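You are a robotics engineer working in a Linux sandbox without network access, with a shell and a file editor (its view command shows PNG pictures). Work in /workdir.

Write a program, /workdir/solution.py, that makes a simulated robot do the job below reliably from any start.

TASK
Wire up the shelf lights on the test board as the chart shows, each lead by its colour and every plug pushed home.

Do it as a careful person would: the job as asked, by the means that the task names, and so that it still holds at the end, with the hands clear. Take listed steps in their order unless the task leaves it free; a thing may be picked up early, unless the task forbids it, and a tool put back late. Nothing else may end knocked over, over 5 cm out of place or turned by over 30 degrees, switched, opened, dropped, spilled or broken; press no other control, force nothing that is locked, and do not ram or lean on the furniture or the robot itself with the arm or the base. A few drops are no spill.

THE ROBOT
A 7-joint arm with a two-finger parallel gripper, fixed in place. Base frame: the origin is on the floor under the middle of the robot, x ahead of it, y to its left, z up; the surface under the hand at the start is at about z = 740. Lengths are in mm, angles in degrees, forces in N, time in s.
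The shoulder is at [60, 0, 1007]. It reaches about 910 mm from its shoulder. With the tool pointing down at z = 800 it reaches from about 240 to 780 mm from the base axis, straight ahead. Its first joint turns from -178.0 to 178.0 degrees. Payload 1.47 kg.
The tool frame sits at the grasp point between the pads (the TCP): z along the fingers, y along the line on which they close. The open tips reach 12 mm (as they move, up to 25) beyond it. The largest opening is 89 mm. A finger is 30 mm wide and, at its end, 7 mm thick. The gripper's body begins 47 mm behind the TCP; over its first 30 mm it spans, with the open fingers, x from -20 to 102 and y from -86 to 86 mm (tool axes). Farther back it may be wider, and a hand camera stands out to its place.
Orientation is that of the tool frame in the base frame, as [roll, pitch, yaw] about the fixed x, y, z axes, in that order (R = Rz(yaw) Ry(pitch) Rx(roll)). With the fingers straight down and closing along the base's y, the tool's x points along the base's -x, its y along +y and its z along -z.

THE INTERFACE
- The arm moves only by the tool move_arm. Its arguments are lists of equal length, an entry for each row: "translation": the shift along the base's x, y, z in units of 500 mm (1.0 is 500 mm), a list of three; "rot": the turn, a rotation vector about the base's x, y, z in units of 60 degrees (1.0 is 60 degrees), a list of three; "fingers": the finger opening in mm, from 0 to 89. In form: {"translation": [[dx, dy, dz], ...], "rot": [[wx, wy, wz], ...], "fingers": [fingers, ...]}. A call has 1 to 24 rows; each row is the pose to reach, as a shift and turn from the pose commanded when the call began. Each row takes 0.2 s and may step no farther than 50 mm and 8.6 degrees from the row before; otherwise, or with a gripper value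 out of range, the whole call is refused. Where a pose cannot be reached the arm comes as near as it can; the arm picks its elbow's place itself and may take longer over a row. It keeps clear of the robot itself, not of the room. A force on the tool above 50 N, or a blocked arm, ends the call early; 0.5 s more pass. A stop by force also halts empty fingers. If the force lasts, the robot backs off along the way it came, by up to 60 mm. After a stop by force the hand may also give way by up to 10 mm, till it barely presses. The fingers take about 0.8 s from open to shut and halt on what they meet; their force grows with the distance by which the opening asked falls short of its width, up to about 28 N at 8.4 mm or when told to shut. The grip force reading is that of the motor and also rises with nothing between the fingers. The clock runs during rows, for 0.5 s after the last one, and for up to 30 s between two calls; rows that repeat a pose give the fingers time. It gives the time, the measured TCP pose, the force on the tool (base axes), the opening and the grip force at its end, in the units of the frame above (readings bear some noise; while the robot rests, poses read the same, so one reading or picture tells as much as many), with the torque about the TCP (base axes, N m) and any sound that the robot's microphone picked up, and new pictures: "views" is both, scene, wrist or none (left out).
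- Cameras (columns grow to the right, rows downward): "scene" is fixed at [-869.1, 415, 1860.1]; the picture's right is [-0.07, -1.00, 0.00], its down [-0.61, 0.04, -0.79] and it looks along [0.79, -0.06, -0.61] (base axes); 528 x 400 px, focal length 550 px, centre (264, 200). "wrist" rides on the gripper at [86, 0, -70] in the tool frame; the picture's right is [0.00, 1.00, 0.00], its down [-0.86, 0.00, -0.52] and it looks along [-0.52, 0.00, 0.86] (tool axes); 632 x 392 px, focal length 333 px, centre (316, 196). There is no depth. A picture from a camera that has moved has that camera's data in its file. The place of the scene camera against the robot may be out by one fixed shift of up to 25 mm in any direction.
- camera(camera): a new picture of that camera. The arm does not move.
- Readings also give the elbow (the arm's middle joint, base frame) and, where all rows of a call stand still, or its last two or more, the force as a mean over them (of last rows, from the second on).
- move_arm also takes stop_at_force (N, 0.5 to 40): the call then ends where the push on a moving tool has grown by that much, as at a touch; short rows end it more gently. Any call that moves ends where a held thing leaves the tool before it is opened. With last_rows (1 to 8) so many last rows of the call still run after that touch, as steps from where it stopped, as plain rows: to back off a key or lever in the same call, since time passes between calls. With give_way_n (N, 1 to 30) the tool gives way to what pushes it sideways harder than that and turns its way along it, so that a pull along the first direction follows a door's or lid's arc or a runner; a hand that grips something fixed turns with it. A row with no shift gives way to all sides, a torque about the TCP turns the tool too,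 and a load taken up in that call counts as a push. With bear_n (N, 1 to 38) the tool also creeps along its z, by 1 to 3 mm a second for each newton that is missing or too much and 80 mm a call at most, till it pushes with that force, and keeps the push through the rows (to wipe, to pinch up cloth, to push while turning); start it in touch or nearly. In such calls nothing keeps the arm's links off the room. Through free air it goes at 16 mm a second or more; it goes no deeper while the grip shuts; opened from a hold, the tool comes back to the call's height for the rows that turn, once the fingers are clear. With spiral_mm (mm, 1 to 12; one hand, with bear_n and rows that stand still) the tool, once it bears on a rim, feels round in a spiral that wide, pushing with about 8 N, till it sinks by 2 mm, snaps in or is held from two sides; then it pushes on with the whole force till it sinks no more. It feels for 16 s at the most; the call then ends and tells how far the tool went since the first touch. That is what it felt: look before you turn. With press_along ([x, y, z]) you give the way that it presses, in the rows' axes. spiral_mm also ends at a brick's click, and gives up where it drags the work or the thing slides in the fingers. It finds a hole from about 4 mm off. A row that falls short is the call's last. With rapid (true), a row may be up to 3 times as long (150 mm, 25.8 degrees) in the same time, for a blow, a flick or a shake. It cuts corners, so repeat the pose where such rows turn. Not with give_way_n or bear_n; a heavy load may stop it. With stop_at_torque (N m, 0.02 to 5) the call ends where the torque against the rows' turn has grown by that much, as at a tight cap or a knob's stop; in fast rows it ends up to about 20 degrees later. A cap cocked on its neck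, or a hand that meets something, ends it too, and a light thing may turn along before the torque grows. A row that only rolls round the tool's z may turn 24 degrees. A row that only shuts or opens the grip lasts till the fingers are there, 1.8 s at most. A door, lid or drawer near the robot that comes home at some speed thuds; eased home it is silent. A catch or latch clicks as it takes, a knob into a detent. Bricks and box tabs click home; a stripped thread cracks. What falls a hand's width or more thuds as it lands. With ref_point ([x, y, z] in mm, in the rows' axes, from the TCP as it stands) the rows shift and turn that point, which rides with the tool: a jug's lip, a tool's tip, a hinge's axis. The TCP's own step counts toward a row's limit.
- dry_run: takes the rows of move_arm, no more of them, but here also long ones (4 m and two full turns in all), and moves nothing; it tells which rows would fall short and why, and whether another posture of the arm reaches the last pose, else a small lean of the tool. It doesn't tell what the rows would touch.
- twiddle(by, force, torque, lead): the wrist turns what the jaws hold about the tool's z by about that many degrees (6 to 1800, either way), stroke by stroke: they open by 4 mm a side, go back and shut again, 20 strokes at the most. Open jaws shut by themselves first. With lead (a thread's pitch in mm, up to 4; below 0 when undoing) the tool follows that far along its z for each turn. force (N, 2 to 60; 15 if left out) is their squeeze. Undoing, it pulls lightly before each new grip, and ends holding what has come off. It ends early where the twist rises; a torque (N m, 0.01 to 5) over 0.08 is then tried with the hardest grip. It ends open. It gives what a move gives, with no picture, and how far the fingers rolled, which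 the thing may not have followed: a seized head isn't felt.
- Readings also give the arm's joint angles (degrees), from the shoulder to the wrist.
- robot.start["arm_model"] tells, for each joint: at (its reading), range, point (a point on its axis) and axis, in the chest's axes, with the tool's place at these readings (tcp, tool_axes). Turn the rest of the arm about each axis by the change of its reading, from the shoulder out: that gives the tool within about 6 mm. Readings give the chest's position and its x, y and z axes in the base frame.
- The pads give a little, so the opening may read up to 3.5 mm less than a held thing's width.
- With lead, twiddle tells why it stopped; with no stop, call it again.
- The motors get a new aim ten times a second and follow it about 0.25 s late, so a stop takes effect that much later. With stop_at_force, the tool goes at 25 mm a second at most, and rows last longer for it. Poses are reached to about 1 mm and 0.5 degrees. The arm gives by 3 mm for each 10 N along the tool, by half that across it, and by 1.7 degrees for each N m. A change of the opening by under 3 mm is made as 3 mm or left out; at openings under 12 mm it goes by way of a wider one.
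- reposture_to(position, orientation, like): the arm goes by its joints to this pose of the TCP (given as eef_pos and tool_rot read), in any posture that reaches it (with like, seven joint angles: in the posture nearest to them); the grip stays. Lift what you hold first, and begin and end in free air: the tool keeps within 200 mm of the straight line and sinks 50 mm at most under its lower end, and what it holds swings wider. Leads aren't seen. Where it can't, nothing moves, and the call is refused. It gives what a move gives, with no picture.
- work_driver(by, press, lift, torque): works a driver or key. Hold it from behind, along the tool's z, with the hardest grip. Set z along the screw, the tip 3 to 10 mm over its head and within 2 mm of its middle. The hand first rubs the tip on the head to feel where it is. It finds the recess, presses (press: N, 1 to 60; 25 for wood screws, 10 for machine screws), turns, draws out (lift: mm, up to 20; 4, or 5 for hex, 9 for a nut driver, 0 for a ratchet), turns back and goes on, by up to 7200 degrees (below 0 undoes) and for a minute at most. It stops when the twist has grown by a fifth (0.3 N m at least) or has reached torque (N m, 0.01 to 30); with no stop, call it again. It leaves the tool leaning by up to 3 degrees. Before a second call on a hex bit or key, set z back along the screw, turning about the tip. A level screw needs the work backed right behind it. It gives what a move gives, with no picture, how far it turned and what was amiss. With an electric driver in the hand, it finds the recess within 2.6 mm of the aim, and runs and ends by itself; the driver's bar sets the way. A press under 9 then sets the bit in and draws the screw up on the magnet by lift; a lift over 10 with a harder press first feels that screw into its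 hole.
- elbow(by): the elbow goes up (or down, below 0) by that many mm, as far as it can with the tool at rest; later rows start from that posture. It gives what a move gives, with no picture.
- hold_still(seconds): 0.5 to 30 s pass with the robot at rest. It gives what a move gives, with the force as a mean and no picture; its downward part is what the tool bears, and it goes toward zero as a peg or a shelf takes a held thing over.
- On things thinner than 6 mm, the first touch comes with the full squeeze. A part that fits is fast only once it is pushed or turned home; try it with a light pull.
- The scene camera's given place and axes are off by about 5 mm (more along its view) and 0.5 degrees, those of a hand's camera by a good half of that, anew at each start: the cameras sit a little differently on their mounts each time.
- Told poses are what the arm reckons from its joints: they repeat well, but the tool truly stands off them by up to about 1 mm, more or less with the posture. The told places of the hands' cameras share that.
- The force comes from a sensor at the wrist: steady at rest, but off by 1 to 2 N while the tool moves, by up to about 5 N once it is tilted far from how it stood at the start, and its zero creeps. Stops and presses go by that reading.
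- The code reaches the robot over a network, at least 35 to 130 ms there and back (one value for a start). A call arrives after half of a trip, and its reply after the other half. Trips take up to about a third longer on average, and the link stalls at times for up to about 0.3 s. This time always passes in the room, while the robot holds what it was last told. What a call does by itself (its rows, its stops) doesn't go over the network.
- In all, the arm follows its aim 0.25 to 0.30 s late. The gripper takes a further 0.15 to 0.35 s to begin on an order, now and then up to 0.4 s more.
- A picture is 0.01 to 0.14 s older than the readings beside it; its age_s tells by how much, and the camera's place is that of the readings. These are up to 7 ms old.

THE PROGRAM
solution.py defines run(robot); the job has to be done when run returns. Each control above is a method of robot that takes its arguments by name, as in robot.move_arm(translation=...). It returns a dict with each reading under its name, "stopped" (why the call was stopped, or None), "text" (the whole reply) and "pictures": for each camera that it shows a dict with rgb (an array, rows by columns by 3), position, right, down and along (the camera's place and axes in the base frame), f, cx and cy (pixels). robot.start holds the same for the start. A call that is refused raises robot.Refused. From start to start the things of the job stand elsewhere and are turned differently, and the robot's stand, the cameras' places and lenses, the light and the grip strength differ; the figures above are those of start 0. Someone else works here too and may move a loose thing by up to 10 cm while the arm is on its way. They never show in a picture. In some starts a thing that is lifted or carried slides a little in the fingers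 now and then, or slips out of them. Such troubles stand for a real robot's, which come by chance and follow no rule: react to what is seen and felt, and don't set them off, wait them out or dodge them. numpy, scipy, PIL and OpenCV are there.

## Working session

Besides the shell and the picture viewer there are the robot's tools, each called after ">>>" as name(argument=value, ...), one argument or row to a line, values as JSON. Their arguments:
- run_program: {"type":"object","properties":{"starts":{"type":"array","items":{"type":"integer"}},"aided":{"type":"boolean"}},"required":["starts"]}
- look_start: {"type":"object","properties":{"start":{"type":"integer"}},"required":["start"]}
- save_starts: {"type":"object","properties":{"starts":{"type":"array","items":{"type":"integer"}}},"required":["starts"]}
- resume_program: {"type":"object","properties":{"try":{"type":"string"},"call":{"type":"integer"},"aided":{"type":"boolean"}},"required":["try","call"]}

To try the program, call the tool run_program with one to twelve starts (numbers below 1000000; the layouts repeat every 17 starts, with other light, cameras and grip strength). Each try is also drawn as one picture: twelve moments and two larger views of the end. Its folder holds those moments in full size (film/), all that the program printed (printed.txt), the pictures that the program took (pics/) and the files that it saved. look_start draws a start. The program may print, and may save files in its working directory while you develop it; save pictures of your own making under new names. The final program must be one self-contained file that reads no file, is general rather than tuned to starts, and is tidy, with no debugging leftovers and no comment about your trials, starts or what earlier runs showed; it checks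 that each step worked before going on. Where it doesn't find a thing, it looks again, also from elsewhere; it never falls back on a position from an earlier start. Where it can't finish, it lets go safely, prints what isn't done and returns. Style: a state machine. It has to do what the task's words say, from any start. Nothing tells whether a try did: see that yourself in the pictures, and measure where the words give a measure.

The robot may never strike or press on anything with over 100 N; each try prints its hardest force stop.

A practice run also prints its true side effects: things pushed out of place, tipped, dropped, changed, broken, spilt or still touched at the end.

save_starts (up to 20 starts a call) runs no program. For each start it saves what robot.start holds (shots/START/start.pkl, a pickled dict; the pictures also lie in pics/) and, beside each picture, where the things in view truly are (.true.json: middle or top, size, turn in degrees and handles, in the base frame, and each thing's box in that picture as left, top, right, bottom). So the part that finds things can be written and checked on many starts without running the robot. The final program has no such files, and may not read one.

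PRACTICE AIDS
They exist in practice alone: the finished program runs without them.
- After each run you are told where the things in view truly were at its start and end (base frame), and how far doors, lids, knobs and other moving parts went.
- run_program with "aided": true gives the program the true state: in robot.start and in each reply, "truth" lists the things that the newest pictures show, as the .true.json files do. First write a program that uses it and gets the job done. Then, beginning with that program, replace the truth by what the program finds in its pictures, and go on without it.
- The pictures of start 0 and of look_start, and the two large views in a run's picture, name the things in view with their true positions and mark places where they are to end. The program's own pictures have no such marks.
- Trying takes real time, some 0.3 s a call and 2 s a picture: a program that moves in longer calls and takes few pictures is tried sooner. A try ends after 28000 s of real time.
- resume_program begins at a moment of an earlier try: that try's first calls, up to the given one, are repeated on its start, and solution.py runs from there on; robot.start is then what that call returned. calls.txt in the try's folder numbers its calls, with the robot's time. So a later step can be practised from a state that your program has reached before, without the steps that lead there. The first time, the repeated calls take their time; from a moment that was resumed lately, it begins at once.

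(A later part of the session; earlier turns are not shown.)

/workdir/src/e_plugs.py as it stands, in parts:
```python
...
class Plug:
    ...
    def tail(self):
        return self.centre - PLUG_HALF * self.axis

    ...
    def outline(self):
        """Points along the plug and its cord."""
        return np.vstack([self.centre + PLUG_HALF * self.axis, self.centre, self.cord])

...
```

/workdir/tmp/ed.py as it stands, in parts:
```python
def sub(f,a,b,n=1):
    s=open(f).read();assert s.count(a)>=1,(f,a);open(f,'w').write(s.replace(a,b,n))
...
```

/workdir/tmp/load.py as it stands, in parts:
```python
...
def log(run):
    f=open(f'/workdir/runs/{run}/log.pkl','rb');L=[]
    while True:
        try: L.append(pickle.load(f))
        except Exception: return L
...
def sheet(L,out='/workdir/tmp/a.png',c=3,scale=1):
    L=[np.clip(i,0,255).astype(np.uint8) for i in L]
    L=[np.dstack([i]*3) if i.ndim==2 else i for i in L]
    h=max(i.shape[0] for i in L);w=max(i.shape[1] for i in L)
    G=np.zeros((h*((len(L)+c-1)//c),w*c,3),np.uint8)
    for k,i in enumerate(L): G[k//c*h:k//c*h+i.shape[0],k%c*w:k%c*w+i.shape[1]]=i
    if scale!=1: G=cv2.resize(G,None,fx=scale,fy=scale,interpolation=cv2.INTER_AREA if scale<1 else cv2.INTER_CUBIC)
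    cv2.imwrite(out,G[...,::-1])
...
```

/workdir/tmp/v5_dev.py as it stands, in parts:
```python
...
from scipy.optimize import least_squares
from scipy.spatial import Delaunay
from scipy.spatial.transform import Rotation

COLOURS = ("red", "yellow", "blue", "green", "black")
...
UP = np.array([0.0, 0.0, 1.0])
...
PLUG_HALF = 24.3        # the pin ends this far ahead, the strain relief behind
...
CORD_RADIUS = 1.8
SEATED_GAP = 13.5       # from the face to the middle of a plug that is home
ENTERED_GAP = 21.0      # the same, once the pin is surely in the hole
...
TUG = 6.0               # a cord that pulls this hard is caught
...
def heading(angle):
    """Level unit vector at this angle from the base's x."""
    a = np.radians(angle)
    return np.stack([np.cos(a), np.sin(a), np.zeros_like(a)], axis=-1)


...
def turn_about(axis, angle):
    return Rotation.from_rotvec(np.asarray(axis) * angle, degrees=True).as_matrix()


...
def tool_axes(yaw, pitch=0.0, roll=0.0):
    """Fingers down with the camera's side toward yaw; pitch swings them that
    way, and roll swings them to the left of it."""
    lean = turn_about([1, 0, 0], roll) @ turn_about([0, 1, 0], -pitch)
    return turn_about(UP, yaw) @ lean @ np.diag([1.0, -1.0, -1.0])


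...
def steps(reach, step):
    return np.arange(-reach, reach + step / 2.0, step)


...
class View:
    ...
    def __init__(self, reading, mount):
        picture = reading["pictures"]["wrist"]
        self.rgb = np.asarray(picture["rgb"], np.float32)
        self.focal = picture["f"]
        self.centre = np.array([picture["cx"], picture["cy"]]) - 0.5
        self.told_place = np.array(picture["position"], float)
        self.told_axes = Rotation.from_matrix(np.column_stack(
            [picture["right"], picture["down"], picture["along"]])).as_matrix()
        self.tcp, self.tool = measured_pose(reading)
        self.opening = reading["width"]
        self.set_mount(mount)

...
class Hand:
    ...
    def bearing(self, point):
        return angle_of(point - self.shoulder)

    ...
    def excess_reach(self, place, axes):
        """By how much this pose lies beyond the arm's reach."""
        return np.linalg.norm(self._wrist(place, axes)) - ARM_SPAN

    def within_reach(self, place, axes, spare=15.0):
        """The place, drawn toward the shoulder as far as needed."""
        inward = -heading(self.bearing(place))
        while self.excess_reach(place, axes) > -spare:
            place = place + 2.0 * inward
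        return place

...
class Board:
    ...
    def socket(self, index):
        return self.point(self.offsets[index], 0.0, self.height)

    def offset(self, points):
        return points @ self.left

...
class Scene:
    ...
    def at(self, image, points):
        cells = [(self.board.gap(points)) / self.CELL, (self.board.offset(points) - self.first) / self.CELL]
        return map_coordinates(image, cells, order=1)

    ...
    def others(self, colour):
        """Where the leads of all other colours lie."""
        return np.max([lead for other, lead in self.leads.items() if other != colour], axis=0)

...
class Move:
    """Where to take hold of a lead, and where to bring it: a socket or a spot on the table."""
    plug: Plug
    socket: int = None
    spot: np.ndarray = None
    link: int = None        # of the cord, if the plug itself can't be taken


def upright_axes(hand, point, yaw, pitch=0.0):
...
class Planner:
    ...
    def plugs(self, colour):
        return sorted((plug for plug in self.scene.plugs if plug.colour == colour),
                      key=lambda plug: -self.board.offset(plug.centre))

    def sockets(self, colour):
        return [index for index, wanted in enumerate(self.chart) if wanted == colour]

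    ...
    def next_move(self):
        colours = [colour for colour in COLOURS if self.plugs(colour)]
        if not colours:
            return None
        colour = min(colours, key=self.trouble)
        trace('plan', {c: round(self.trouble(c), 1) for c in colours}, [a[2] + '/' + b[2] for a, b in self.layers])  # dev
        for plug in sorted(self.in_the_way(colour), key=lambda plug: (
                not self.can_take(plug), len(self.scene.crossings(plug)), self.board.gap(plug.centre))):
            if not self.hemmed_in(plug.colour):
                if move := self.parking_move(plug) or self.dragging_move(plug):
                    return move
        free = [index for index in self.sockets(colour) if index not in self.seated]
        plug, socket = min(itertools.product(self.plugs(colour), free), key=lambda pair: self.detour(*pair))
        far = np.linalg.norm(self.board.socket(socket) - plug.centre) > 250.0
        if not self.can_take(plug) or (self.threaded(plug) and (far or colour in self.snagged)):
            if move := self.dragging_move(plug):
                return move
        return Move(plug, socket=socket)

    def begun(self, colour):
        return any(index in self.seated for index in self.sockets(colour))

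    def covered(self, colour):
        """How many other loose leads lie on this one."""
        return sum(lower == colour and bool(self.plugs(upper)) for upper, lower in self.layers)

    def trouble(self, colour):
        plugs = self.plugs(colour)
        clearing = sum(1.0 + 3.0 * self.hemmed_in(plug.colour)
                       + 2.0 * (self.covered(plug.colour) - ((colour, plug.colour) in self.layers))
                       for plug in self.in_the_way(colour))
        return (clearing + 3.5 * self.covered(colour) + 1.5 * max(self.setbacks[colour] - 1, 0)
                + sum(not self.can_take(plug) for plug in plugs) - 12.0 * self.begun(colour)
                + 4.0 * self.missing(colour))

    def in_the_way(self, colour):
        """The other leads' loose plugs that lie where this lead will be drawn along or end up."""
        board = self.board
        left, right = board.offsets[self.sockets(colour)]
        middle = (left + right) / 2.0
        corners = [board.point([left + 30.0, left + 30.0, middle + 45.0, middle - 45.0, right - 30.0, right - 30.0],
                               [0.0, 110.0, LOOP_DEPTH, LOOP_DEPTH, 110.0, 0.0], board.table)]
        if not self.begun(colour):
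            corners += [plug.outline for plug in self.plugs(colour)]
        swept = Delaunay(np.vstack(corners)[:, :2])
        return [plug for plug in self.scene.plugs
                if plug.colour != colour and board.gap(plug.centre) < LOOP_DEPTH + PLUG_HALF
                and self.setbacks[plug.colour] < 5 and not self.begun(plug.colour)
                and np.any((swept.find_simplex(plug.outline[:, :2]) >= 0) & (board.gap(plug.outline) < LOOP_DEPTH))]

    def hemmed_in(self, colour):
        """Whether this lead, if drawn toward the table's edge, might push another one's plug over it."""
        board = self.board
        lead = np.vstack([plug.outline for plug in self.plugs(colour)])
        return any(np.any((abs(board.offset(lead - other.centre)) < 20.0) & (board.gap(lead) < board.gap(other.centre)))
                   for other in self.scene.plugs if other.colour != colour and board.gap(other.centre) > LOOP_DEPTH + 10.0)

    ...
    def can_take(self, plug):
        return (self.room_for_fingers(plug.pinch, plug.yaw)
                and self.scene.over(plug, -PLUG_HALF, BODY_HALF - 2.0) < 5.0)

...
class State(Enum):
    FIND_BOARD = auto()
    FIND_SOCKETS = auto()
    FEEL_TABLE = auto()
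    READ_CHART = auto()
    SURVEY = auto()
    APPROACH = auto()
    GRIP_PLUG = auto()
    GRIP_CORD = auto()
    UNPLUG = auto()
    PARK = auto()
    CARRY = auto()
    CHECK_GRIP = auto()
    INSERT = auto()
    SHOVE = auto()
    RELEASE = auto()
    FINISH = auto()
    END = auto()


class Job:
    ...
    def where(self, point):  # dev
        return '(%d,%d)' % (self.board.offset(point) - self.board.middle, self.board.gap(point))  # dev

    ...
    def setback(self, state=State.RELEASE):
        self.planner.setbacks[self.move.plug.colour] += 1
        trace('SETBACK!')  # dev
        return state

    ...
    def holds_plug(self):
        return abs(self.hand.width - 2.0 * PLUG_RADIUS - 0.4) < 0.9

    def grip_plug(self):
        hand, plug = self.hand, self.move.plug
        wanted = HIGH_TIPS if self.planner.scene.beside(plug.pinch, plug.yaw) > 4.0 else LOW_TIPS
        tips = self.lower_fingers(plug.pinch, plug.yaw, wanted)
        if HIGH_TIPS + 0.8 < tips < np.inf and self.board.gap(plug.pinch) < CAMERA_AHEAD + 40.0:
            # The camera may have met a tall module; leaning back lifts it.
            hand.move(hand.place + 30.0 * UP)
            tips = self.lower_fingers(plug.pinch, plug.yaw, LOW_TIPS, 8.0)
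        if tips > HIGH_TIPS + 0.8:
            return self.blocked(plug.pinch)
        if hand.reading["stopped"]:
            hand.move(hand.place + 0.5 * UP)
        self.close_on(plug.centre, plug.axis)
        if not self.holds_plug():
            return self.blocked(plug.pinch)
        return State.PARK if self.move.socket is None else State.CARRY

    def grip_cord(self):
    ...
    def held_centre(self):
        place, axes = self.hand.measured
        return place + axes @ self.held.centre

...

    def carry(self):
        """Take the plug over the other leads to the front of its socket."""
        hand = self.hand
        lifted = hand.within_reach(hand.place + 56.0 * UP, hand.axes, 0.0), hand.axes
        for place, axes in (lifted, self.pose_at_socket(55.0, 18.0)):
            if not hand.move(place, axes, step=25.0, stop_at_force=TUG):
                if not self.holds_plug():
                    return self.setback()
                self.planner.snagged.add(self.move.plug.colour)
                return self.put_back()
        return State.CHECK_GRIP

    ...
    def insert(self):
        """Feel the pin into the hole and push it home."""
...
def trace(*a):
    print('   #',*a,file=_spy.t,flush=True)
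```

```bash
cd /workdir && cat src/dev.py build.sh tmp/s.sh tmp/tr.py tmp/mos.py tmp/ed.py tmp/plan.py tmp/load.py; sed -n 1,60p src/c_board.py; ls runs
```

```text
# ---- development shim (not in the final program) ----
import pickle as _pickle, time as _time, traceback as _tb
_STD=('clock','eef_pos','tool_rot','ft_force','wrist_torque','width','grip_force','joint','elbow','chest')
class _Spy:
    def __init__(s,robot):
        s._r=robot; s.start=robot.start; s.Refused=robot.Refused; s.n=0
        s.f=open('log.pkl','wb'); s.t=open('trace.txt','w'); _pickle.dump((0,'start',{},robot.start),s.f)
    def __getattr__(s,name):
        fn=getattr(s._r,name)
        def call(**k):
            r=fn(**k); s.n+=1
            opt={a:b for a,b in k.items() if a not in('translation','rot','fingers')}
            _pickle.dump((s.n,name,opt,r),s.f); s.f.flush()
            ex=[l[:110] for l in r.get('text','').split('\n') if not l.startswith(_STD)]
            print(s.n,name,r.get('clock'),r.get('eef_pos'),r.get('tool_rot'),'F',r.get('ft_force'),'w',r.get('width'),'J',[int(j) for j in r.get('joint angles',[])],opt,ex,file=s.t,flush=True)
            return r
        return call
_run=run
def run(robot):
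    global _spy
    _spy=_Spy(robot)
    _run(_spy)
def trace(*a):
    print('   #',*a,file=_spy.t,flush=True)
#!/bin/bash
cd /workdir
if [ "$1" = final ]; then cat src/[a-w]_*.py | grep -v '# dev$' > solution.py; python - <<'P'
s=open('/workdir/solution.py').read().rstrip()+'\n';open('/workdir/solution.py','w').write(s)
P
else cat src/[a-w]_*.py src/dev.py > solution.py; fi
python -m py_compile solution.py && wc -l solution.py
#!/bin/bash
python /workdir/tmp/tr.py "$@" | sed -E 's/[0-9]+:-?[0-9]+\*? //g; s/\| //g; s/felt .*//; s/short -?[01]\.[0-9] lean 0 //; s/seated [0-9] 0.9[0-9] 16.[05] //g; s/; the commanded ;//' | cut -c1-190 | awk '/^==/{printf "\n%s ",$0;next} {sub(/c[0-9]+ /," "); gsub(/yellow/,"Y");gsub(/red /,"R ");gsub(/black/,"K");gsub(/blue/,"B");gsub(/green/,"G");gsub(/SETBACK!/,"X"); if ($0 ~ /X|!!|HELD|SPIRAL|AGAIN|link|UNPL|SHOVE|COLOUR/) printf "[%s] ",$0; else {n=split($0,a," "); printf "%s%s>%s%s ",a[1],a[2],($0~/OK/?a[6]:"p"),($0~/LIFT/?"^":"")}}'; echo
import sys,re
verbose='-v' in sys.argv
for run in [a for a in sys.argv[1:] if a[0]!='-']:
    out=f'== {run} ';k=-1;n=0
    for l in open(f'/workdir/runs/{run}/trace.txt'):
        l=l.rstrip()
        if l.startswith('   #'):
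            t=l[5:]
            if t=='SURVEY': k+=1;out+=f'\n{k}c{n} '
            if re.fullmatch('[A-Z_]+',t) or (t.startswith('plan') and not verbose): continue
            if t.startswith('seated'):
                _,i,sc,g=t.split()[:4]
                if float(sc)>.7 and 11.5<float(g)<16: continue
            t=re.sub(r"^held -?[0-2].[0-9] -?(0.[0-9]|1.[0-4])$|^2[1-3]:-?[0-9] 2[01]:-?[0-9]+ \|$|^(1[2-5]:[0-9]+\* ?)+\|$|mouth \[ ?-?[01]\.[0-9]? +-?[01]\.[0-9]?\]","",t)
            t=re.sub(r'short -?0\.[0-6] lean 0|^w 12\.[0-6]','',t).replace("['heard: snap']",'OK')
            out+=t.strip()+' ' if t.strip() else ''
        else:
            n=l.split()[0];m=re.search(r'(stopped in row \d+: (?!it sank|the force on the tool changed)|heard: (?!snap)).{0,45}',l)
            if m: out+=f'!!{n} {m.group(0)[:62]}; '
    print(out)
import sys;sys.path.insert(0,'/workdir/tmp')
from load import *
S=lib()
def surveys(run):
    R=dict(readings(run));out=[];cur=None
    for l in open(f'/workdir/runs/{run}/trace.txt'):
        if l.startswith('   #'):
            t=l[5:].strip()
            if t.isupper(): 
                cur=[] if t=='SURVEY' else None
                if cur is not None: out.append(cur)
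        elif cur is not None and int(l.split()[0]) in R: cur.append((int(l.split()[0]),R[int(l.split()[0])]))
    return out
def mosaic(B,views,res=1.5,h=15):
    g=B.point(*np.meshgrid(np.arange(B.offsets[0]+110,B.offsets[-1]-90,-res),np.arange(-15,290,res)),B.table+h)
    near=[(v.sample(v.clear,g)>.5)/np.linalg.norm(g-v.place,axis=-1)+1e-6*(v.sample(np.ones_like(v.clear),g)) for v in views]
    ims=np.array([v.sample(v.balanced*140/np.median(v.rgb[:200]),g) for v in views]);k=np.argmax(near,0)
    return np.take_along_axis(ims,k[None,...,None],0)[0].clip(0,255).astype(np.uint8)
if __name__=='__main__':
    L=[]
    for a in sys.argv[1:]:
        run,*sel=a.split(':')
        b,m=pickle.load(open(f'/workdir/runs/{run}/board.pkl','rb'));B=S.Board(**b);SV=surveys(run)
        for k in (eval('np.r_['+sel[0].replace('~',':')+']') if sel else range(len(SV))):
            if k>=len(SV) or not SV[k]: continue
            im=mosaic(B,[S.View(r,m) for n,r in SV[k][:3]]);cv2.putText(im,f'{run[9:]}:{k} c{SV[k][0][0]}',(3,195),0,.5,(255,0,255),1);L.append(im)
    sheet(L,c=3)
def sub(f,a,b,n=1):
    s=open(f).read();assert s.count(a)>=1,(f,a);open(f,'w').write(s.replace(a,b,n))
def between(f,a,b,new):
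    s=open(f).read();i=s.index(a);j=s.index(b,i) if b else len(s);open(f,'w').write(s[:i]+new+s[j:])
A,Bh,C,P,T,G,J=['/workdir/src/'+n+'.py' for n in 'a_head b_hand c_board e_plugs f_table g_plan h_job'.split()]
# offline: planner's choice on logged surveys; usage plan.py run:k1,k2
import sys;sys.path.insert(0,'/workdir/tmp')
from mos import *
import mos;S=mos.S;S.trace=lambda *a:print(*a,end=' ')
for a in sys.argv[1:]:
    run,sel=a.split(':');b,m=pickle.load(open(f'/workdir/runs/{run}/board.pkl','rb'));B=S.Board(**b);B.depth=294;SV=surveys(run)
    class R: start=log(run)[0][3]
    J=S.Job(R);J.board=B;J.planner=S.Planner(J.hand,B,['red','yellow','red','yellow','blue','green','blue','green','black','black']);J.check_seated=lambda v:None
    for k in eval('np.r_['+sel.replace('~',':')+']'):
        it=iter(SV[k]);J.look_down=lambda *a:S.View(next(it)[1],m)
        T=[t for n,r in SV[k][:3] for t in r.get('truth',[]) if t['name'].endswith('plug')]
        J.planner.seated={i for i in range(10) if any(np.linalg.norm(B.socket(i)-13*B.inward-t['centre'])<6 for t in T)}
        print(run,k,end=': ');J.survey();print()
import pickle,sys,numpy as np,cv2,glob,os
sys.path.insert(0,'/workdir')
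def log(run):
    f=open(f'/workdir/runs/{run}/log.pkl','rb');L=[]
    while True:
        try: L.append(pickle.load(f))
        except Exception: return L
def readings(run):
    out=[];last=None
    for n,name,opt,r in log(run):
        if 'eef_pos' in r: last=r
        else: r=dict(last,**{k:v for k,v in r.items() if k in('pictures','truth')})
        if 'wrist' in (r.get('pictures') or {}): out.append((n,r))
    return out
def sheet(L,out='/workdir/tmp/a.png',c=3,scale=1):
    L=[np.clip(i,0,255).astype(np.uint8) for i in L]
    L=[np.dstack([i]*3) if i.ndim==2 else i for i in L]
    h=max(i.shape[0] for i in L);w=max(i.shape[1] for i in L)
    G=np.zeros((h*((len(L)+c-1)//c),w*c,3),np.uint8)
    for k,i in enumerate(L): G[k//c*h:k//c*h+i.shape[0],k%c*w:k%c*w+i.shape[1]]=i
    if scale!=1: G=cv2.resize(G,None,fx=scale,fy=scale,interpolation=cv2.INTER_AREA if scale<1 else cv2.INTER_CUBIC)
    cv2.imwrite(out,G[...,::-1])
def lib(pat='[a-w]_*.py'):
    import types
    S=types.ModuleType('S');sys.modules['S']=S
    exec(compile(''.join(open(f).read() for f in sorted(glob.glob('/workdir/src/'+pat))),'lib','exec'),S.__dict__); return S
# --------------------------------------------------------------------------
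# Finding the sockets
# --------------------------------------------------------------------------

@dataclass
class Board:
    """The row of sockets. Its yaw is the way in which plugs go in."""
    yaw: float
    distance: float         # of the modules' faces from the base's origin
    height: float           # of the sockets
    offsets: np.ndarray     # of the sockets to the left, from left to right
    depth: float = 250.0    # of the table in front of the faces

    @property
    def inward(self):
        return heading(self.yaw)

    @property
    def left(self):
        return heading(self.yaw + 90.0)

    @property
    def table(self):
        return self.height - SOCKET_HEIGHT

    @property
    def middle(self):
        return (self.offsets[0] + self.offsets[-1]) / 2.0

    def point(self, offset, gap, height):
        """The point at this offset along the board, so far in front of it."""
        offset, gap = np.asarray(offset)[..., None], np.asarray(gap)[..., None]
        return offset * self.left + (self.distance - gap) * self.inward + height * UP

    def socket(self, index):
        return self.point(self.offsets[index], 0.0, self.height)

    def offset(self, points):
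        return points @ self.left

    def gap(self, points):
        return self.distance - points @ self.inward


def brassiness(rgb):
    red, green, blue = np.moveaxis(rgb, -1, 0)
    too_green = np.maximum(0.0, green - 0.9 * red)
    return (np.minimum(red, 1.35 * green) - blue - 2.0 * too_green) / (red + green + blue + 20.0)


def dark_spots(view):
    """Pixels that are darker than their surroundings, at several scales."""
    shade = np.log(view.rgb[..., 0] + 12.0)
    spots = np.zeros(shade.shape, bool)
    for scale in (1.0, 2.0, 3.5):
        dip = cv2.GaussianBlur(shade, None, 2 * scale) - cv2.GaussianBlur(shade, None, scale)
        size = 2 * int(scale + 1) + 1
        spots |= (dip >= cv2.dilate(dip, np.ones((size, size), np.uint8))) & (dip > 0.07)
    return np.argwhere(spots)[:, ::-1].astype(float)

002_start1
003_start0
004_start0
005_start3
005_start4
005_start7
006_start1
006_start10
006_start15
006_start7
006_start8
007_start0
007_start10
007_start8
008_start0
008_start10
008_start7
008_start8
009_start0
009_start10
009_start7
009_start8
010_start1
010_start10
010_start15
010_start2
010_start3
010_start7
011_start11
011_start12
011_start13
011_start14
011_start16
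011_start2
011_start3
011_start4
011_start5
011_start6
011_start9
```

```bash
cd /workdir && python tmp/mos.py 011_start2:0 011_start3:0 011_start5:0 011_start14:0 011_start16:0 010_start1:0 010_start15:0 011_start6:0 011_start11:0 011_start12:0 011_start9:0 010_start10:0
```

```text
(no output)
```

View /workdir/tmp/a.png

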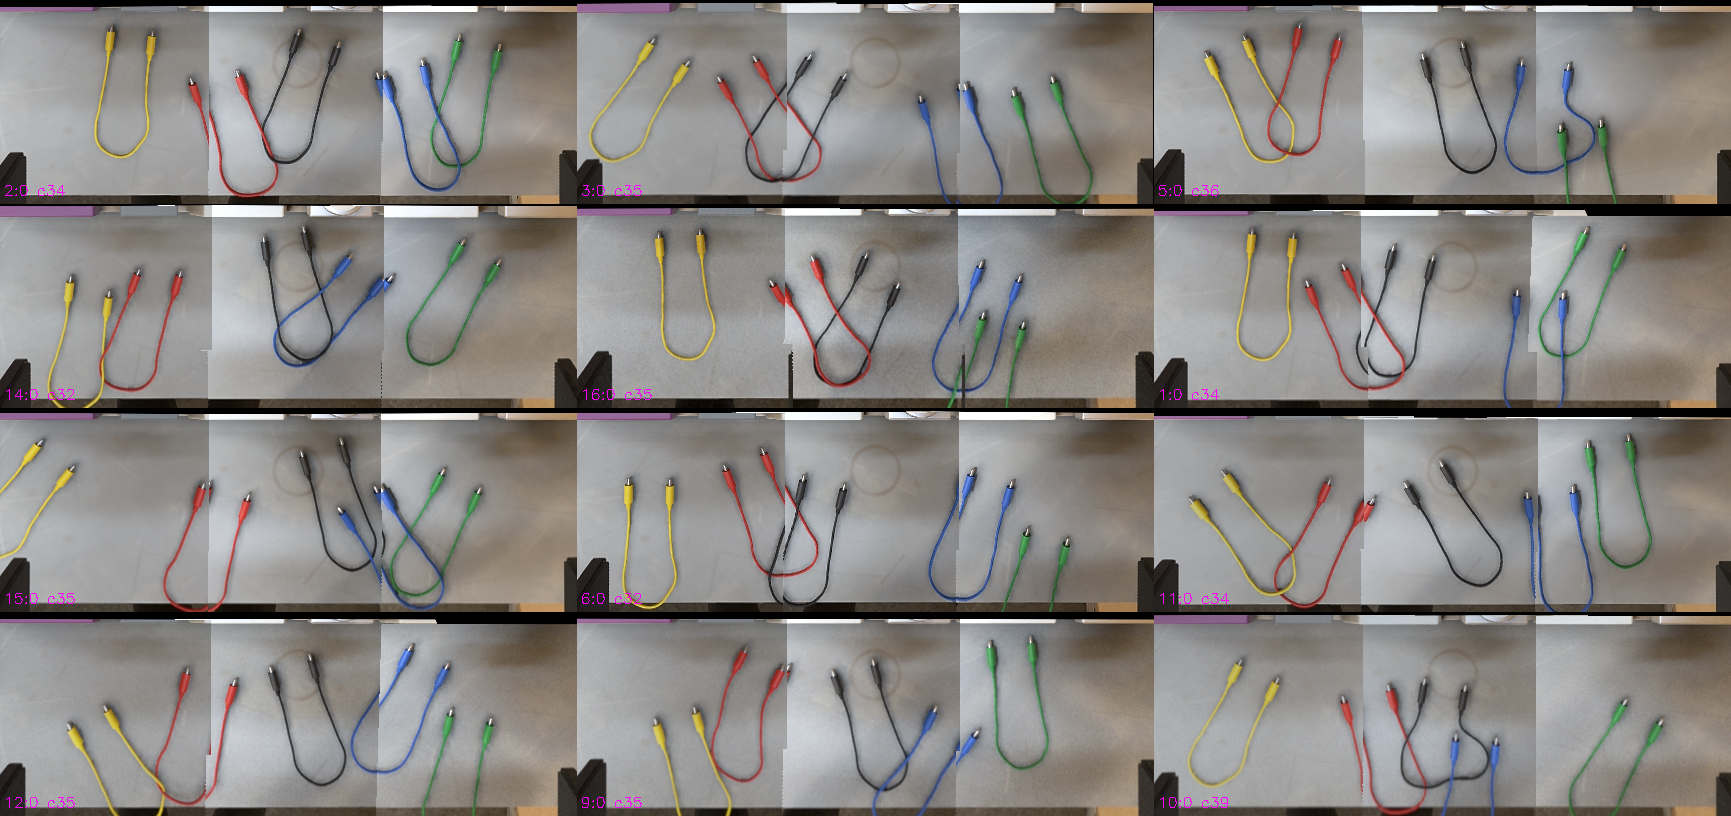

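```bash
cd /workdir && cat > tmp/e6.py <<'EOF'
import sys;sys.path.insert(0,'/workdir/tmp')
from ed import *
sub(A,"from scipy.spatial import Delaunay\n","from scipy.spatial import Delaunay\nfrom scipy.spatial.distance import cdist\n")
sub(A,"SEATED_GAP = 13.5","LEAD_LENGTH = 410.0     # from the middle of one plug to the tip of the other, as it hangs\nHANG_BACK = 60.0        # the cord hangs this far behind a level plug\nSEATED_GAP = 13.5")
sub(P,"""        return np.vstack([self.centre + PLUG_HALF * self.axis, self.centre, self.cord])""",
"""        return np.vstack([self.centre - steps(PLUG_HALF, 6.0)[:-1, None] * -self.axis * -1.0, self.cord])""".replace("* -self.axis * -1.0","* self.axis"))
sub(G,"""    link: int = None        # of the cord, if the plug itself can't be taken
""","""    link: int = None        # of the cord, if the plug itself can't be taken
    landing: np.ndarray = None  # of the other plug, if the whole lead is lifted out
""")
sub(G,"""            if not self.hemmed_in(plug.colour):
                if move""","""            if not self.hemmed_in(plug.colour) and not self.entangled(plug.colour):
                if move""")
sub(G,"""        far = np.linalg.norm(self.board.socket(socket) - plug.centre) > 250.0
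""","""        if self.can_take(plug) and self.needs_lifting(colour):
            return Move(plug, socket=socket, landing=self.landing_spot(colour, socket))
        far = np.linalg.norm(self.board.socket(socket) - plug.centre) > 250.0
""")
sub(G,"""    def covered(self, colour):""",'''    def lead(self, colour):
        """Points along what shows of this lead from its loose plugs on."""
        return np.vstack([plug.outline for plug in self.plugs(colour)])

    def entangled(self, colour):
        """The other loose leads that this one crosses."""
        return {plug.colour for plug in self.scene.plugs if plug.colour != colour
                and cdist(self.lead(colour)[:, :2], plug.outline[:, :2]).min() < 4.5}

    def needs_lifting(self, colour):
        return not self.begun(colour) and bool(self.entangled(colour) or any(map(self.threaded, self.plugs(colour))))

    def landing_spot(self, colour, socket):
        """A free spot for the lead's other plug, in front of its socket if that may be."""
        board, scene = self.board, self.scene
        first = board.offsets[socket]
        second = board.offsets[self.sockets(colour)].sum() - first
        aside, gaps = (a.ravel() for a in np.meshgrid(np.arange(40.0, 200.0, 5.0), np.arange(100.0, 195.0, 5.0)))
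        spots = board.point(first + np.sign(second - first) * aside, gaps, board.table)
        room = scene.room(scene.others(colour), [plug for plug in scene.plugs if plug.colour != colour])
        room = np.min([scene.at(room, spots + ahead * board.inward) for ahead in (-20.0, 0.0, 20.0)], axis=0)
        far = np.array([self.hand.excess_reach(spot, tool_axes(board.yaw)) > -30.0 for spot in spots])
        cost = 0.3 * np.hypot(aside - 100.0, gaps - 150.0) - np.minimum(room, 45.0) + 100.0 * far
        return spots[cost.argmin()]

    def covered(self, colour):''')
sub(G,"""        lead = np.vstack([plug.outline for plug in self.plugs(colour)])
        return any""","""        lead = self.lead(colour)
        return any""")
sub(G,"""        clearing = sum(1.0 + 3.0 * self.hemmed_in(plug.colour)
                       + 2.0 * (self.covered(plug.colour) - ((colour, plug.colour) in self.layers))
                       for plug in self.in_the_way(colour))
        return (clearing + 3.5 * self.covered(colour)""","""        clearing = sum(1.0 + 3.0 * (self.hemmed_in(plug.colour) or bool(self.entangled(plug.colour)))
                       for plug in self.in_the_way(colour))
        return (clearing + 2.0 * self.covered(colour)""")
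sub(G,"""        if not self.begun(colour):
            corners""","""        if not self.begun(colour) and not self.needs_lifting(colour):
            corners""")
sub(J,"    CARRY = auto()\n","    LIFT_OUT = auto()\n    CARRY = auto()\n")
sub(J,"""        return State.PARK if self.move.socket is None else State.CARRY
""","""        if self.move.socket is None:
            return State.PARK
        return State.CARRY if self.move.landing is None else State.LIFT_OUT
""")
sub(J,"""    def carry(self):""",'''    def pose_aloft(self, point, height):
        """The pose that holds the plug at this height over a point, leaning outward as far as the reach needs."""
        hand = self.hand
        point = np.r_[point[:2], self.board.table + height]
        for lean in np.arange(0.0, 45.0):
            axes = turn_about(heading(hand.bearing(point) - 90.0), lean) @ tool_axes(self.board.yaw, self.held.pitch)
            if hand.excess_reach(point - axes @ self.held.centre, axes) < -15.0:
                break
        return point - axes @ self.held.centre, axes

    def lift_out(self):
        """Lift the whole lead out from among the others. Then set its hanging plug down
        and lay the cord in a bow behind it, so that this plug points toward the board."""
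        hand, board, move = self.hand, self.board, self.move
        ahead = HANG_BACK * board.inward
        middle = self.planner.lead(move.plug.colour).mean(axis=0)
        over = move.landing + ahead + 20.0 * board.inward
        aside = board.offset(board.socket(move.socket) - move.landing) * board.left
        hand.move(hand.within_reach(hand.place + 56.0 * UP, hand.axes, 0.0), step=25.0, stop_at_force=TUG)
        trace('LIFT', self.where(move.landing))  # dev
        for point, height in ((middle, 250.0), (middle + ahead, LEAD_LENGTH + 30.0), (over, LEAD_LENGTH + 30.0), (over, LEAD_LENGTH - 25.0),
                              (over - 80.0 * board.inward, LEAD_LENGTH - 90.0),
                              (over - 110.0 * board.inward + 0.5 * aside, LEAD_LENGTH - 190.0),
                              (over - 60.0 * board.inward + aside, LEAD_LENGTH - 300.0)):
            if not hand.move(*self.pose_aloft(point, height), step=25.0, stop_at_force=TUG, views="both"):
                trace('TUG!', height)  # dev
            if not self.holds_plug():
                return self.setback()
        return State.CARRY

    def carry(self):''')
sub(J,"""        lifted = hand.within_reach(hand.place + 56.0 * UP, hand.axes, 0.0), hand.axes
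""","""        rise = max(self.board.table + 62.0 - self.held_centre()[2], 0.0)
        lifted = hand.within_reach(hand.place + rise * UP, hand.axes, 0.0), hand.axes
""")
EOF
python tmp/e6.py && grep -n "PLUG_HALF, 6.0" src/e_plugs.py && ./build.sh dev && python tmp/plan.py 011_start2:0 011_start3:0 011_start5:0 011_start14:0 011_start16:0 010_start1:0 010_start15:0 011_start6:0 011_start11:0 011_start12:0 011_start9:0 010_start10:0 2>&1 | cut -c1-220
```

```text
29:        return np.vstack([self.centre - steps(PLUG_HALF, 6.0)[:-1, None] * self.axis, self.cord])
1718 solution.py
011_start2 0: plan {'red': 2.0, 'yellow': 2.0, 'blue': 2.0, 'green': 11.0, 'black': 16.0} ['u/e'] yellow (278,46) -6 > (292,229)  
011_start3 0: plan {'red': 6.0, 'yellow': 12.0, 'blue': 4.0, 'green': 2.0, 'black': 3.0} ['d/a'] blue (-141,136) 17 > (-161,228)  
011_start5 0: plan {'red': 8.0, 'yellow': 10.0, 'blue': 4.0, 'green': 9.0, 'black': 16.0} ['e/u', 'd/l'] black (-25,70) 16 > (-57,229)  
011_start14 0: plan {'red': 8.0, 'yellow': 10.0, 'blue': 8.0, 'green': 12.0, 'black': 4.0} ['u/a', 'd/l'] green (-241,59) -30 > (-167,229)  
011_start16 0: plan {'red': 2.0, 'yellow': 8.0, 'blue': 10.0, 'green': 12.0, 'black': 6.0} ['e/u', 'd/a'] yellow (257,45) 6 > (247,229)  
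010_start1 0: plan {'red': 2.0, 'yellow': 12.0, 'blue': 8.0, 'green': 10.0, 'black': 6.0} ['d/a', 'u/e'] yellow (298,45) -6 > (317,229)  
010_start15 0: plan {'red': 1.0, 'yellow': 2.0, 'blue': 2.0, 'green': 12.0, 'black': 16.0} ['u/e'] yellow (348,92) -38 > (367,229)  
011_start6 0: plan {'red': 5.0, 'yellow': 12.0, 'blue': 4.0, 'green': 2.0, 'black': 0.0} [] black (47,123) -16 > 8  
011_start11 0: plan {'red': 4.0, 'yellow': 11.0, 'blue': 2.0, 'green': 2.0, 'black': 4.0} ['d/l'] black (3,86) 31 > (-67,229)  
011_start12 0: plan {'red': 6.0, 'yellow': 8.0, 'blue': 2.0, 'green': 3.0, 'black': 4.0} ['l/d'] black (-28,71) 16 > (-57,229)  
011_start9 0: plan {'red': 4.0, 'yellow': 12.0, 'blue': 9.0, 'green': 8.0, 'black': 3.0} ['u/a'] green (-238,46) 6 > (-252,228)  
010_start10 0: plan {'red': 2.0, 'yellow': 8.0, 'blue': 8.0, 'green': 0.0, 'black': 4.0} ['u/a'] green (-254,139) -28 > 5  
```

>>> run_program(
  starts=[2,3,16,5],
  aided=true,
)

```text
start 2: the program ran to its end; ended at 928 s after 510 calls; force stops 0; side effects: none; picture: runs/012_start2/film.png
truly, at the start (base frame, mm): red lead middle [355.0, 267.0, 743.0]; red plug middle [378.0, 383.0, 746.0], turned -26.0 degrees; red plug middle [431.0, 347.0, 746.0], turned -24.0 degrees; yellow lead middle [275.0, 439.0, 742.0]; yellow plug middle [341.0, 533.0, 746.0], turned -51.0 degrees; yellow plug middle [381.0, 483.0, 746.0], turned -51.0 degrees; blue lead middle [560.0, 79.0, 744.0]; blue plug middle [582.0, 190.0, 746.0], turned -26.0 degrees; blue plug middle [638.0, 163.0, 746.0], turned -32.0 degrees; green lead middle [622.0, 71.0, 742.0]; green plug middle [699.0, 156.0, 746.0], turned -58.0 degrees; green plug middle [732.0, 101.0, 746.0], turned -58.0 degrees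; black lead middle [451.0, 255.0, 744.0]; black plug middle [535.0, 333.0, 746.0], turned -63.0 degrees; black plug middle [564.0, 276.0, 746.0], turned -64.0 degrees
truly, at the end (base frame, mm): red lead middle [326.0, 457.0, 758.0]; red plug middle [326.0, 595.0, 784.0], turned -45.0 degrees; red plug middle [464.0, 457.0, 784.0], turned -45.0 degrees; yellow lead middle [377.0, 395.0, 762.0]; yellow plug middle [400.0, 520.0, 784.0], turned -45.0 degrees; yellow plug middle [498.0, 421.0, 784.0], turned -45.0 degrees; blue lead middle [531.0, 249.0, 759.0]; blue plug middle [534.0, 386.0, 784.0], turned -45.0 degrees; blue plug middle [665.0, 255.0, 784.0], turned -45.0 degrees; green lead middle [576.0, 197.0, 762.0]; green plug middle [601.0, 320.0, 784.0], turned -45.0 degrees; green plug middle [700.0, 219.0, 784.0], turned -45.0 degrees; black lead middle [774.0, 102.0, 768.0]; black plug middle [795.0, 124.0, 784.0], turned 134.0 degrees; black plug middle [736.0, 184.0, 784.0], turned 135.0 degrees
10 of 10 plugs are home.

start 3: the program ran to its end; ended at 1290 s after 799 calls; force stops 0; side effects: none; picture: runs/012_start3/film.png
truly, at the start (base frame, mm): red lead middle [330.0, 253.0, 744.0]; red plug middle [329.0, 367.0, 746.0], turned -15.0 degrees; red plug middle [391.0, 350.0, 747.0], turned -15.0 degrees; yellow lead middle [185.0, 441.0, 742.0]; yellow plug middle [285.0, 496.0, 746.0], turned -78.0 degrees; yellow plug middle [299.0, 433.0, 746.0], turned -78.0 degrees; blue lead middle [495.0, 21.0, 742.0]; blue plug middle [519.0, 132.0, 746.0], turned -28.0 degrees; blue plug middle [575.0, 102.0, 746.0], turned -28.0 degrees; green lead middle [602.0, -70.0, 742.0]; green plug middle [621.0, 42.0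, 746.0], turned -26.0 degrees; green plug middle [679.0, 14.0, 746.0], turned -26.0 degrees; black lead middle [337.0, 252.0, 744.0]; black plug middle [434.0, 312.0, 746.0], turned -76.0 degrees; black plug middle [451.0, 252.0, 746.0], turned -75.0 degrees
truly, at the end (base frame, mm): red lead middle [326.0, 385.0, 764.0]; red plug middle [464.0, 386.0, 784.0], turned 135.0 degrees; red plug middle [325.0, 523.0, 784.0], turned 135.0 degrees; yellow lead middle [397.0, 335.0, 765.0]; yellow plug middle [499.0, 351.0, 784.0], turned -45.0 degrees; yellow plug middle [400.0, 450.0, 784.0], turned -45.0 degrees; blue lead middle [529.0, 179.0, 764.0]; blue plug middle [535.0, 315.0, 784.0], turned -45.0 degrees; blue plug middle [666.0, 185.0, 784.0], turned -45.0 degrees; green lead middle [576.0, 127.0, 761.0]; green plug middle [600.0, 250.0, 784.0], turned -45.0 degrees; green plug middle [701.0, 149.0, 784.0], turned -45.0 degrees; black lead middle [686.0, 16.0, 759.0]; black plug middle [736.0, 114.0, 784.0], turned -45.0 degrees; black plug middle [796.0, 54.0, 784.0], turned -45.0 degrees; wiring chart middle [806.0, 391.0, 873.0], turned -45.0 degrees
10 of 10 plugs are home.

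start 16: the program ran to its end; ended at 1117 s after 627 calls; force stops 0; side effects: none; picture: runs/012_start16/film.png
truly, at the start (base frame, mm): red lead middle [364.0, -182.0, 745.0]; red plug middle [442.0, -105.0, 746.0], turned -58.0 degrees; red plug middle [479.0, -156.0, 746.0], turned -69.0 degrees; yellow lead middle [407.0, 38.0, 742.0]; yellow plug middle [513.0, 79.0, 746.0], turned -85.0 degrees; yellow plug middle [519.0, 15.0, 746.0], turned -85.0 degrees; blue lead middle [355.0, -388.0, 742.0]; blue plug middle [469.0, -395.0, 746.0], turned -110.0 degrees; blue plug middle [447.0, -455.0, 746.0], turned -110.0 degrees; green lead middle [275.0, -406.0, 741.0]; green plug middle [389.0, -401.0, 746.0], turned -104.0 degrees; green plug middle [374.0, -463.0, 746.0], turned -104.0 degrees; black lead middle [363.0, -201.0, 742.0]; black plug middle [484.0, -226.0, 746.0], turned -113.0 degrees; black plug middle [437.0, -275.0, 746.0], turned -113.0 degrees; short divider middle [515.0, 263.0, 767.0], turned 0.0 degrees
truly, at the end (base frame, mm): red lead middle [454.0, -6.0, 759.0]; red plug middle [550.0, 90.0, 784.0], turned -90.0 degrees; red plug middle [551.0, -105.0, 784.0], turned -90.0 degrees; yellow lead middle [447.0, -85.0, 761.0]; yellow plug middle [551.0, -15.0, 784.0], turned -91.0 degrees; yellow plug middle [551.0, -155.0, 784.0], turned -90.0 degrees; blue lead middle [453.0, -296.0, 759.0]; blue plug middle [551.0, -205.0, 784.0], turned -90.0 degrees; blue plug middle [551.0, -390.0, 784.0], turned -90.0 degrees; green lead middle [447.0, -367.0, 762.0]; green plug middle [551.0, -298.0, 784.0], turned -89.0 degrees; green plug middle [551.0, -440.0, 784.0], turned -90.0 degrees; black lead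 middle [456.0, -537.0, 762.0]; black plug middle [551.0, -575.0, 783.0], turned -91.0 degrees; black plug middle [551.0, -490.0, 784.0], turned -90.0 degrees; short divider middle [515.0, 263.0, 767.0], turned 0.0 degrees
10 of 10 plugs are home.

start 5: the program ran to its end; ended at 1023 s after 610 calls; force stops 0; side effects: none; picture: runs/012_start5/film.png
truly, at the start (base frame, mm): red lead middle [408.0, 31.0, 744.0]; red plug middle [523.0, 35.0, 746.0], turned -102.0 degrees; red plug middle [505.0, -26.0, 746.0], turned -105.0 degrees; yellow lead middle [393.0, 92.0, 742.0]; yellow plug middle [479.0, 168.0, 746.0], turned -65.0 degrees; yellow plug middle [506.0, 110.0, 746.0], turned -67.0 degrees; blue lead middle [365.0, -339.0, 742.0]; blue plug middle [466.0, -303.0, 746.0], turned -97.0 degrees; blue plug middle [459.0, -366.0, 746.0], turned -97.0 degrees; green lead middle [260.0, -404.0, 738.0]; green plug middle [364.0, -358.0, 747.0], turned -83.0 degrees; green plug middle [372.0, -421.0, 746.0], turned -83.0 degrees; black lead middle [379.0, -217.0, 742.0]; black plug middle [476.0, -156.0, 746.0], turned -74.0 degrees; black plug middle [494.0, -218.0, 746.0], turned -74.0 degrees
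truly, at the end (base frame, mm): red lead middle [454.0, 43.0, 759.0]; red plug middle [551.0, 140.0, 784.0], turned -90.0 degrees; yellow plug middle [551.0, 35.0, 785.0], turned -89.0 degrees; blue lead middle [460.0, -261.0, 759.0]; blue plug middle [551.0, -340.0, 784.0], turned -90.0 degrees; green lead middle [447.0, -317.0, 762.0]; green plug middle [551.0, -248.0, 784.0], turned -90.0 degrees; green plug middle [551.0, -390.0, 784.0], turned -90.0 degrees; black lead middle [456.0, -479.0, 765.0]; black plug middle [551.0, -525.0, 784.0], turned -90.0 degrees; black plug middle [551.0, -440.0, 784.0], turned -90.0 degrees
10 of 10 plugs are home.
```

```bash
cd /workdir && tmp/s.sh 012_start2 012_start3 012_start16 012_start5; grep -h -c TUG runs/012*/trace.txt; grep -h -A9 '# LIFT (' runs/012_start2/trace.txt | cut -c1-150 | head -24
```

```text
== 012_start2  0Y>p 1Y>p 2R>0^ 3R>2 4K>p 5Y>3 6Y>1 7B>4^ 8B>6 9G>5 10G>7 11K>8 [12 K (-177,142) -19 > 9 X ] 13K>9 14seated>p 
== 012_start3  0B>p 1B>p 2G>5 3G>7 4K>8^ 5K>9 6B>4 7B>6 8Y>p 9Y>p [10 R (227,140) 56 > 0 short 10.6 lean 0 X ] [11 R (198,161) 6 > 2 short 3.2 lean 0 X ] [12 R (227,141) 52 > (252,228) link 10 short 2.8 lean 0 X ] [13 R (227,141) 51 > (252,228) link 13 w 2.4 X ] 14R>p 15R>p 16R>p 17R>p 18R>p 19R>p 20R>p 21R>p 22R>p 23R>p 24R>p 25Y>1 26Y>3 27R>2 28R>0 29>p 
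== 012_start16  0Y>p 1Y>p 2R>0^ 3R>2 4Y>3 5Y>1 6K>p 7K>p 8B>4^ 9B>6 [10 G (-206,173) -36 > 5 short 7.8 lean 0 X ] [11 G (-220,190) -14 > 7 short 7.1 lean 0 X ] [12 G (-206,173) -35 > (-127,227) link 3 w 2.7 X ] 13G>p 14G>p 15K>8 16K>9 17G>5 18G>7 19>p 
== 012_start5  0K>p 1K>p 2B>4^ 3B>6 [4 G (-214,185) -17 > 5 short 7.6 lean 0 X ] [5 G (-215,184) -18 > 5 short 7.6 lean 0 X ] [6 G (-215,185) -19 > (-187,228) short 7.8 lean 0 X ] [7 G (-215,185) -19 > (-142,228) link 3 w 2.9 X ] 8G>p 9G>p 10K>8 11K>9 12G>5 13G>7 14R>0^ 15R>2 16Y>3^ 17Y>1 18>p 
0
0
0
0
   # LIFT (232,150)
86 move_arm 183.6 [350.2, 266.0, 1009.8] [179.8, -0.6, 45.2] F [0.0, 0.5, -0.7] w 12.4 J [47, -16, -4, 127, -1, 68, -1] {'stop_at_force': 6.0, 'views'
87 move_arm 192.2 [393.0, 309.0, 1199.6] [179.8, -0.6, 45.1] F [0.0, 0.4, -0.6] w 12.4 J [46, 0, -3, 77, 0, 101, -2] {'stop_at_force': 6.0, 'views': '
88 move_arm 199.8 [351.6, 476.8, 1199.2] [-178.4, -7.4, 44.9] F [0.3, 0.4, -0.5] w 12.4 J [59, 18, -1, 56, 0, 97, 13] {'stop_at_force': 6.0, 'views': 
89 move_arm 202.6 [352.6, 479.3, 1145.7] [180.0, -0.3, 45.0] F [0.0, 0.3, -0.3] w 12.4 J [59, 22, -1, 58, 0, 99, 13] {'stop_at_force': 6.0, 'views': '
90 move_arm 207.4 [296.3, 422.7, 1079.7] [180.0, -0.3, 45.0] F [0.1, 0.4, -0.6] w 12.4 J [60, 0, 0, 97, 0, 81, 15] {'stop_at_force': 6.0, 'views': 'bo
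91 move_arm 212.8 [238.7, 437.4, 979.8] [180.0, -0.3, 45.1] F [0.3, 0.2, -0.4] w 12.4 J [63, 0, 4, 114, 0, 64, 22] {'stop_at_force': 6.0, 'views': 'bo
92 move_arm 218.6 [238.7, 507.6, 869.2] [180.0, -0.3, 45.0] F [0.0, 0.4, -0.6] w 12.4 J [64, 19, 6, 109, -2, 51, 27] {'stop_at_force': 6.0, 'views': '
   # CARRY
93 move_arm 219.5 [238.9, 507.5, 869.5] [180.0, -0.3, 45.0] F [0.0, 0.3, -0.3] w 12.4 J [64, 19, 6, 109, -2, 51, 27] {'stop_at_force': 6.0} ['mean for
--
   # LIFT (-62,150)
265 move_arm 511.1 [556.1, 77.6, 1010.4] [-179.9, -0.1, 45.2] F [-0.3, 0.1, -0.3] w 12.0 J [13, 4, -4, 104, 0, 71, -36] {'stop_at_force': 6.0, 'views'
266 move_arm 519.7 [596.5, 120.3, 1199.7] [176.8, -5.0, 45.4] F [-0.3, 0.3, -0.7] w 12.0 J [14, 18, -2, 56, 0, 99, -33] {'stop_at_force': 6.0, 'views'
267 move_arm 526.5 [557.5, 269.3, 1198.7] [177.5, -8.2, 45.2] F [-0.3, 0.1, -0.5] w 12.0 J [26, 18, 3, 56, -1, 96, -16] {'stop_at_force': 6.0, 'views'
268 move_arm 529.3 [560.0, 270.8, 1145.6] [179.7, -1.1, 45.1] F [-0.3, -0.2, -0.3] w 12.0 J [29, 23, -1, 56, 0, 98, -17] {'stop_at_force': 6.0, 'views
269 move_arm 534.1 [503.3, 213.8, 1080.2] [179.9, 0.2, 45.1] F [-0.2, 0.0, -0.2] w 12.0 J [28, 2, -2, 95, 0, 82, -19] {'stop_at_force': 6.0, 'views': 
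270 move_arm 539.5 [446.8, 228.1, 980.9] [179.9, 0.2, 45.1] F [-0.3, -0.2, -0.4] w 12.0 J [30, -4, 0, 119, 0, 65, -14] {'stop_at_force': 6.0, 'views':
271 move_arm 545.4 [447.5, 299.3, 870.0] [179.9, 0.2, 45.1] F [-0.4, 0.1, -0.4] w 12.0 J [33, 10, 4, 120, -1, 48, -6] {'stop_at_force': 6.0, 'views': 
   # CARRY
272 move_arm 546.2 [447.5, 299.0, 870.2] [179.9, 0.2, 45.1] F [-0.3, 0.1, -0.4] w 12.0 J [33, 10, 4, 120, -1, 48, -6] {'stop_at_force': 6.0} ['mean fo
```

```bash
cd /workdir && cat > tmp/lift.py <<'EOF'
# contact sheet of the wrist/scene pictures during lift-outs: lift.py cam RUN:k ...
import sys;sys.path.insert(0,'/workdir/tmp')
from load import *
cam=sys.argv[1];L=[]
for a in sys.argv[2:]:
    run,sel=a.split(':');R={n:r for n,_,_,r in log(run)};lifts=[];cur=None
    for l in open(f'/workdir/runs/{run}/trace.txt'):
        if l.startswith('   #'):
            t=l[5:].strip()
            if t.isupper() and '!' not in t and '(' not in t:
                cur=[] if t=='LIFT_OUT' else None
                if cur is not None: lifts.append(cur)
        elif cur is not None and cam in (R[int(l.split()[0])].get('pictures') or {}): cur.append(int(l.split()[0]))
    for k in eval('np.r_['+sel.replace('~',':')+']'):
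        if k>=len(lifts): continue
        ns=lifts[k][-7:]
        for n in ns+[None]*(7-len(ns)):
            if n is None: L.append(np.zeros((10,10,3)));continue
            p=R[n]['pictures'][cam];im=np.array(p['rgb'],np.uint8)
            if cam=='scene':
                d=np.array(R[ns[3]]['eef_pos'])*[1,1,0]+[0,0,930]-p['position'];z=d@p['along'];x=int(p['cx']+p['f']*(d@p['right'])/z);y=int(p['cy']+p['f']*(d@p['down'])/z)
                im=cv2.resize(np.pad(im,((200,200),(200,200),(0,0)))[y+200-70:y+200+80,x+200-62:x+200+62],None,fx=2,fy=2,interpolation=cv2.INTER_CUBIC)
            else: im=np.ascontiguousarray(im[40:,150:480]);im=cv2.resize(im,None,fx=.75,fy=.75,interpolation=cv2.INTER_AREA)
            cv2.putText(im,f'{run[9:]}:{k} c{n}',(3,15),0,.5,(255,0,255),1);L.append(im)
sheet(L,c=7)
EOF
python tmp/lift.py wrist 012_start2:0~3 012_start3:0~1
```

```text
(no output)
```

View /workdir/tmp/a.png

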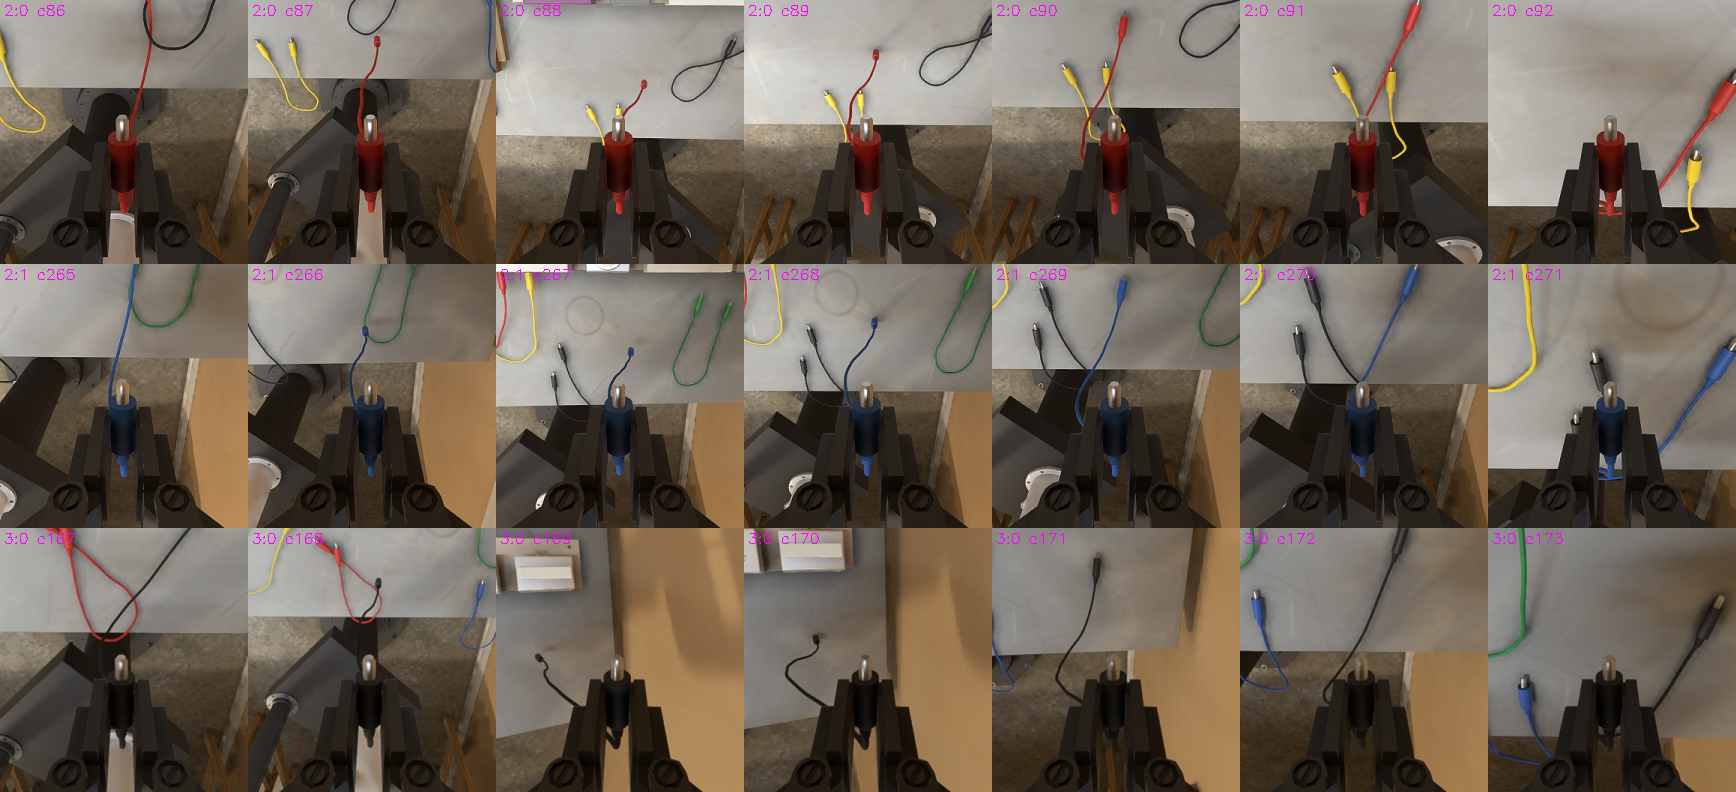

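```bash
cd /workdir && python tmp/mos.py 012_start2:3,4,5,8,11,12 012_start3:5,10,14,15,16,17,18,20,25 012_start16:9,10,13 012_start5:3,4,8,15,16,17
```

```text
(no output)
```

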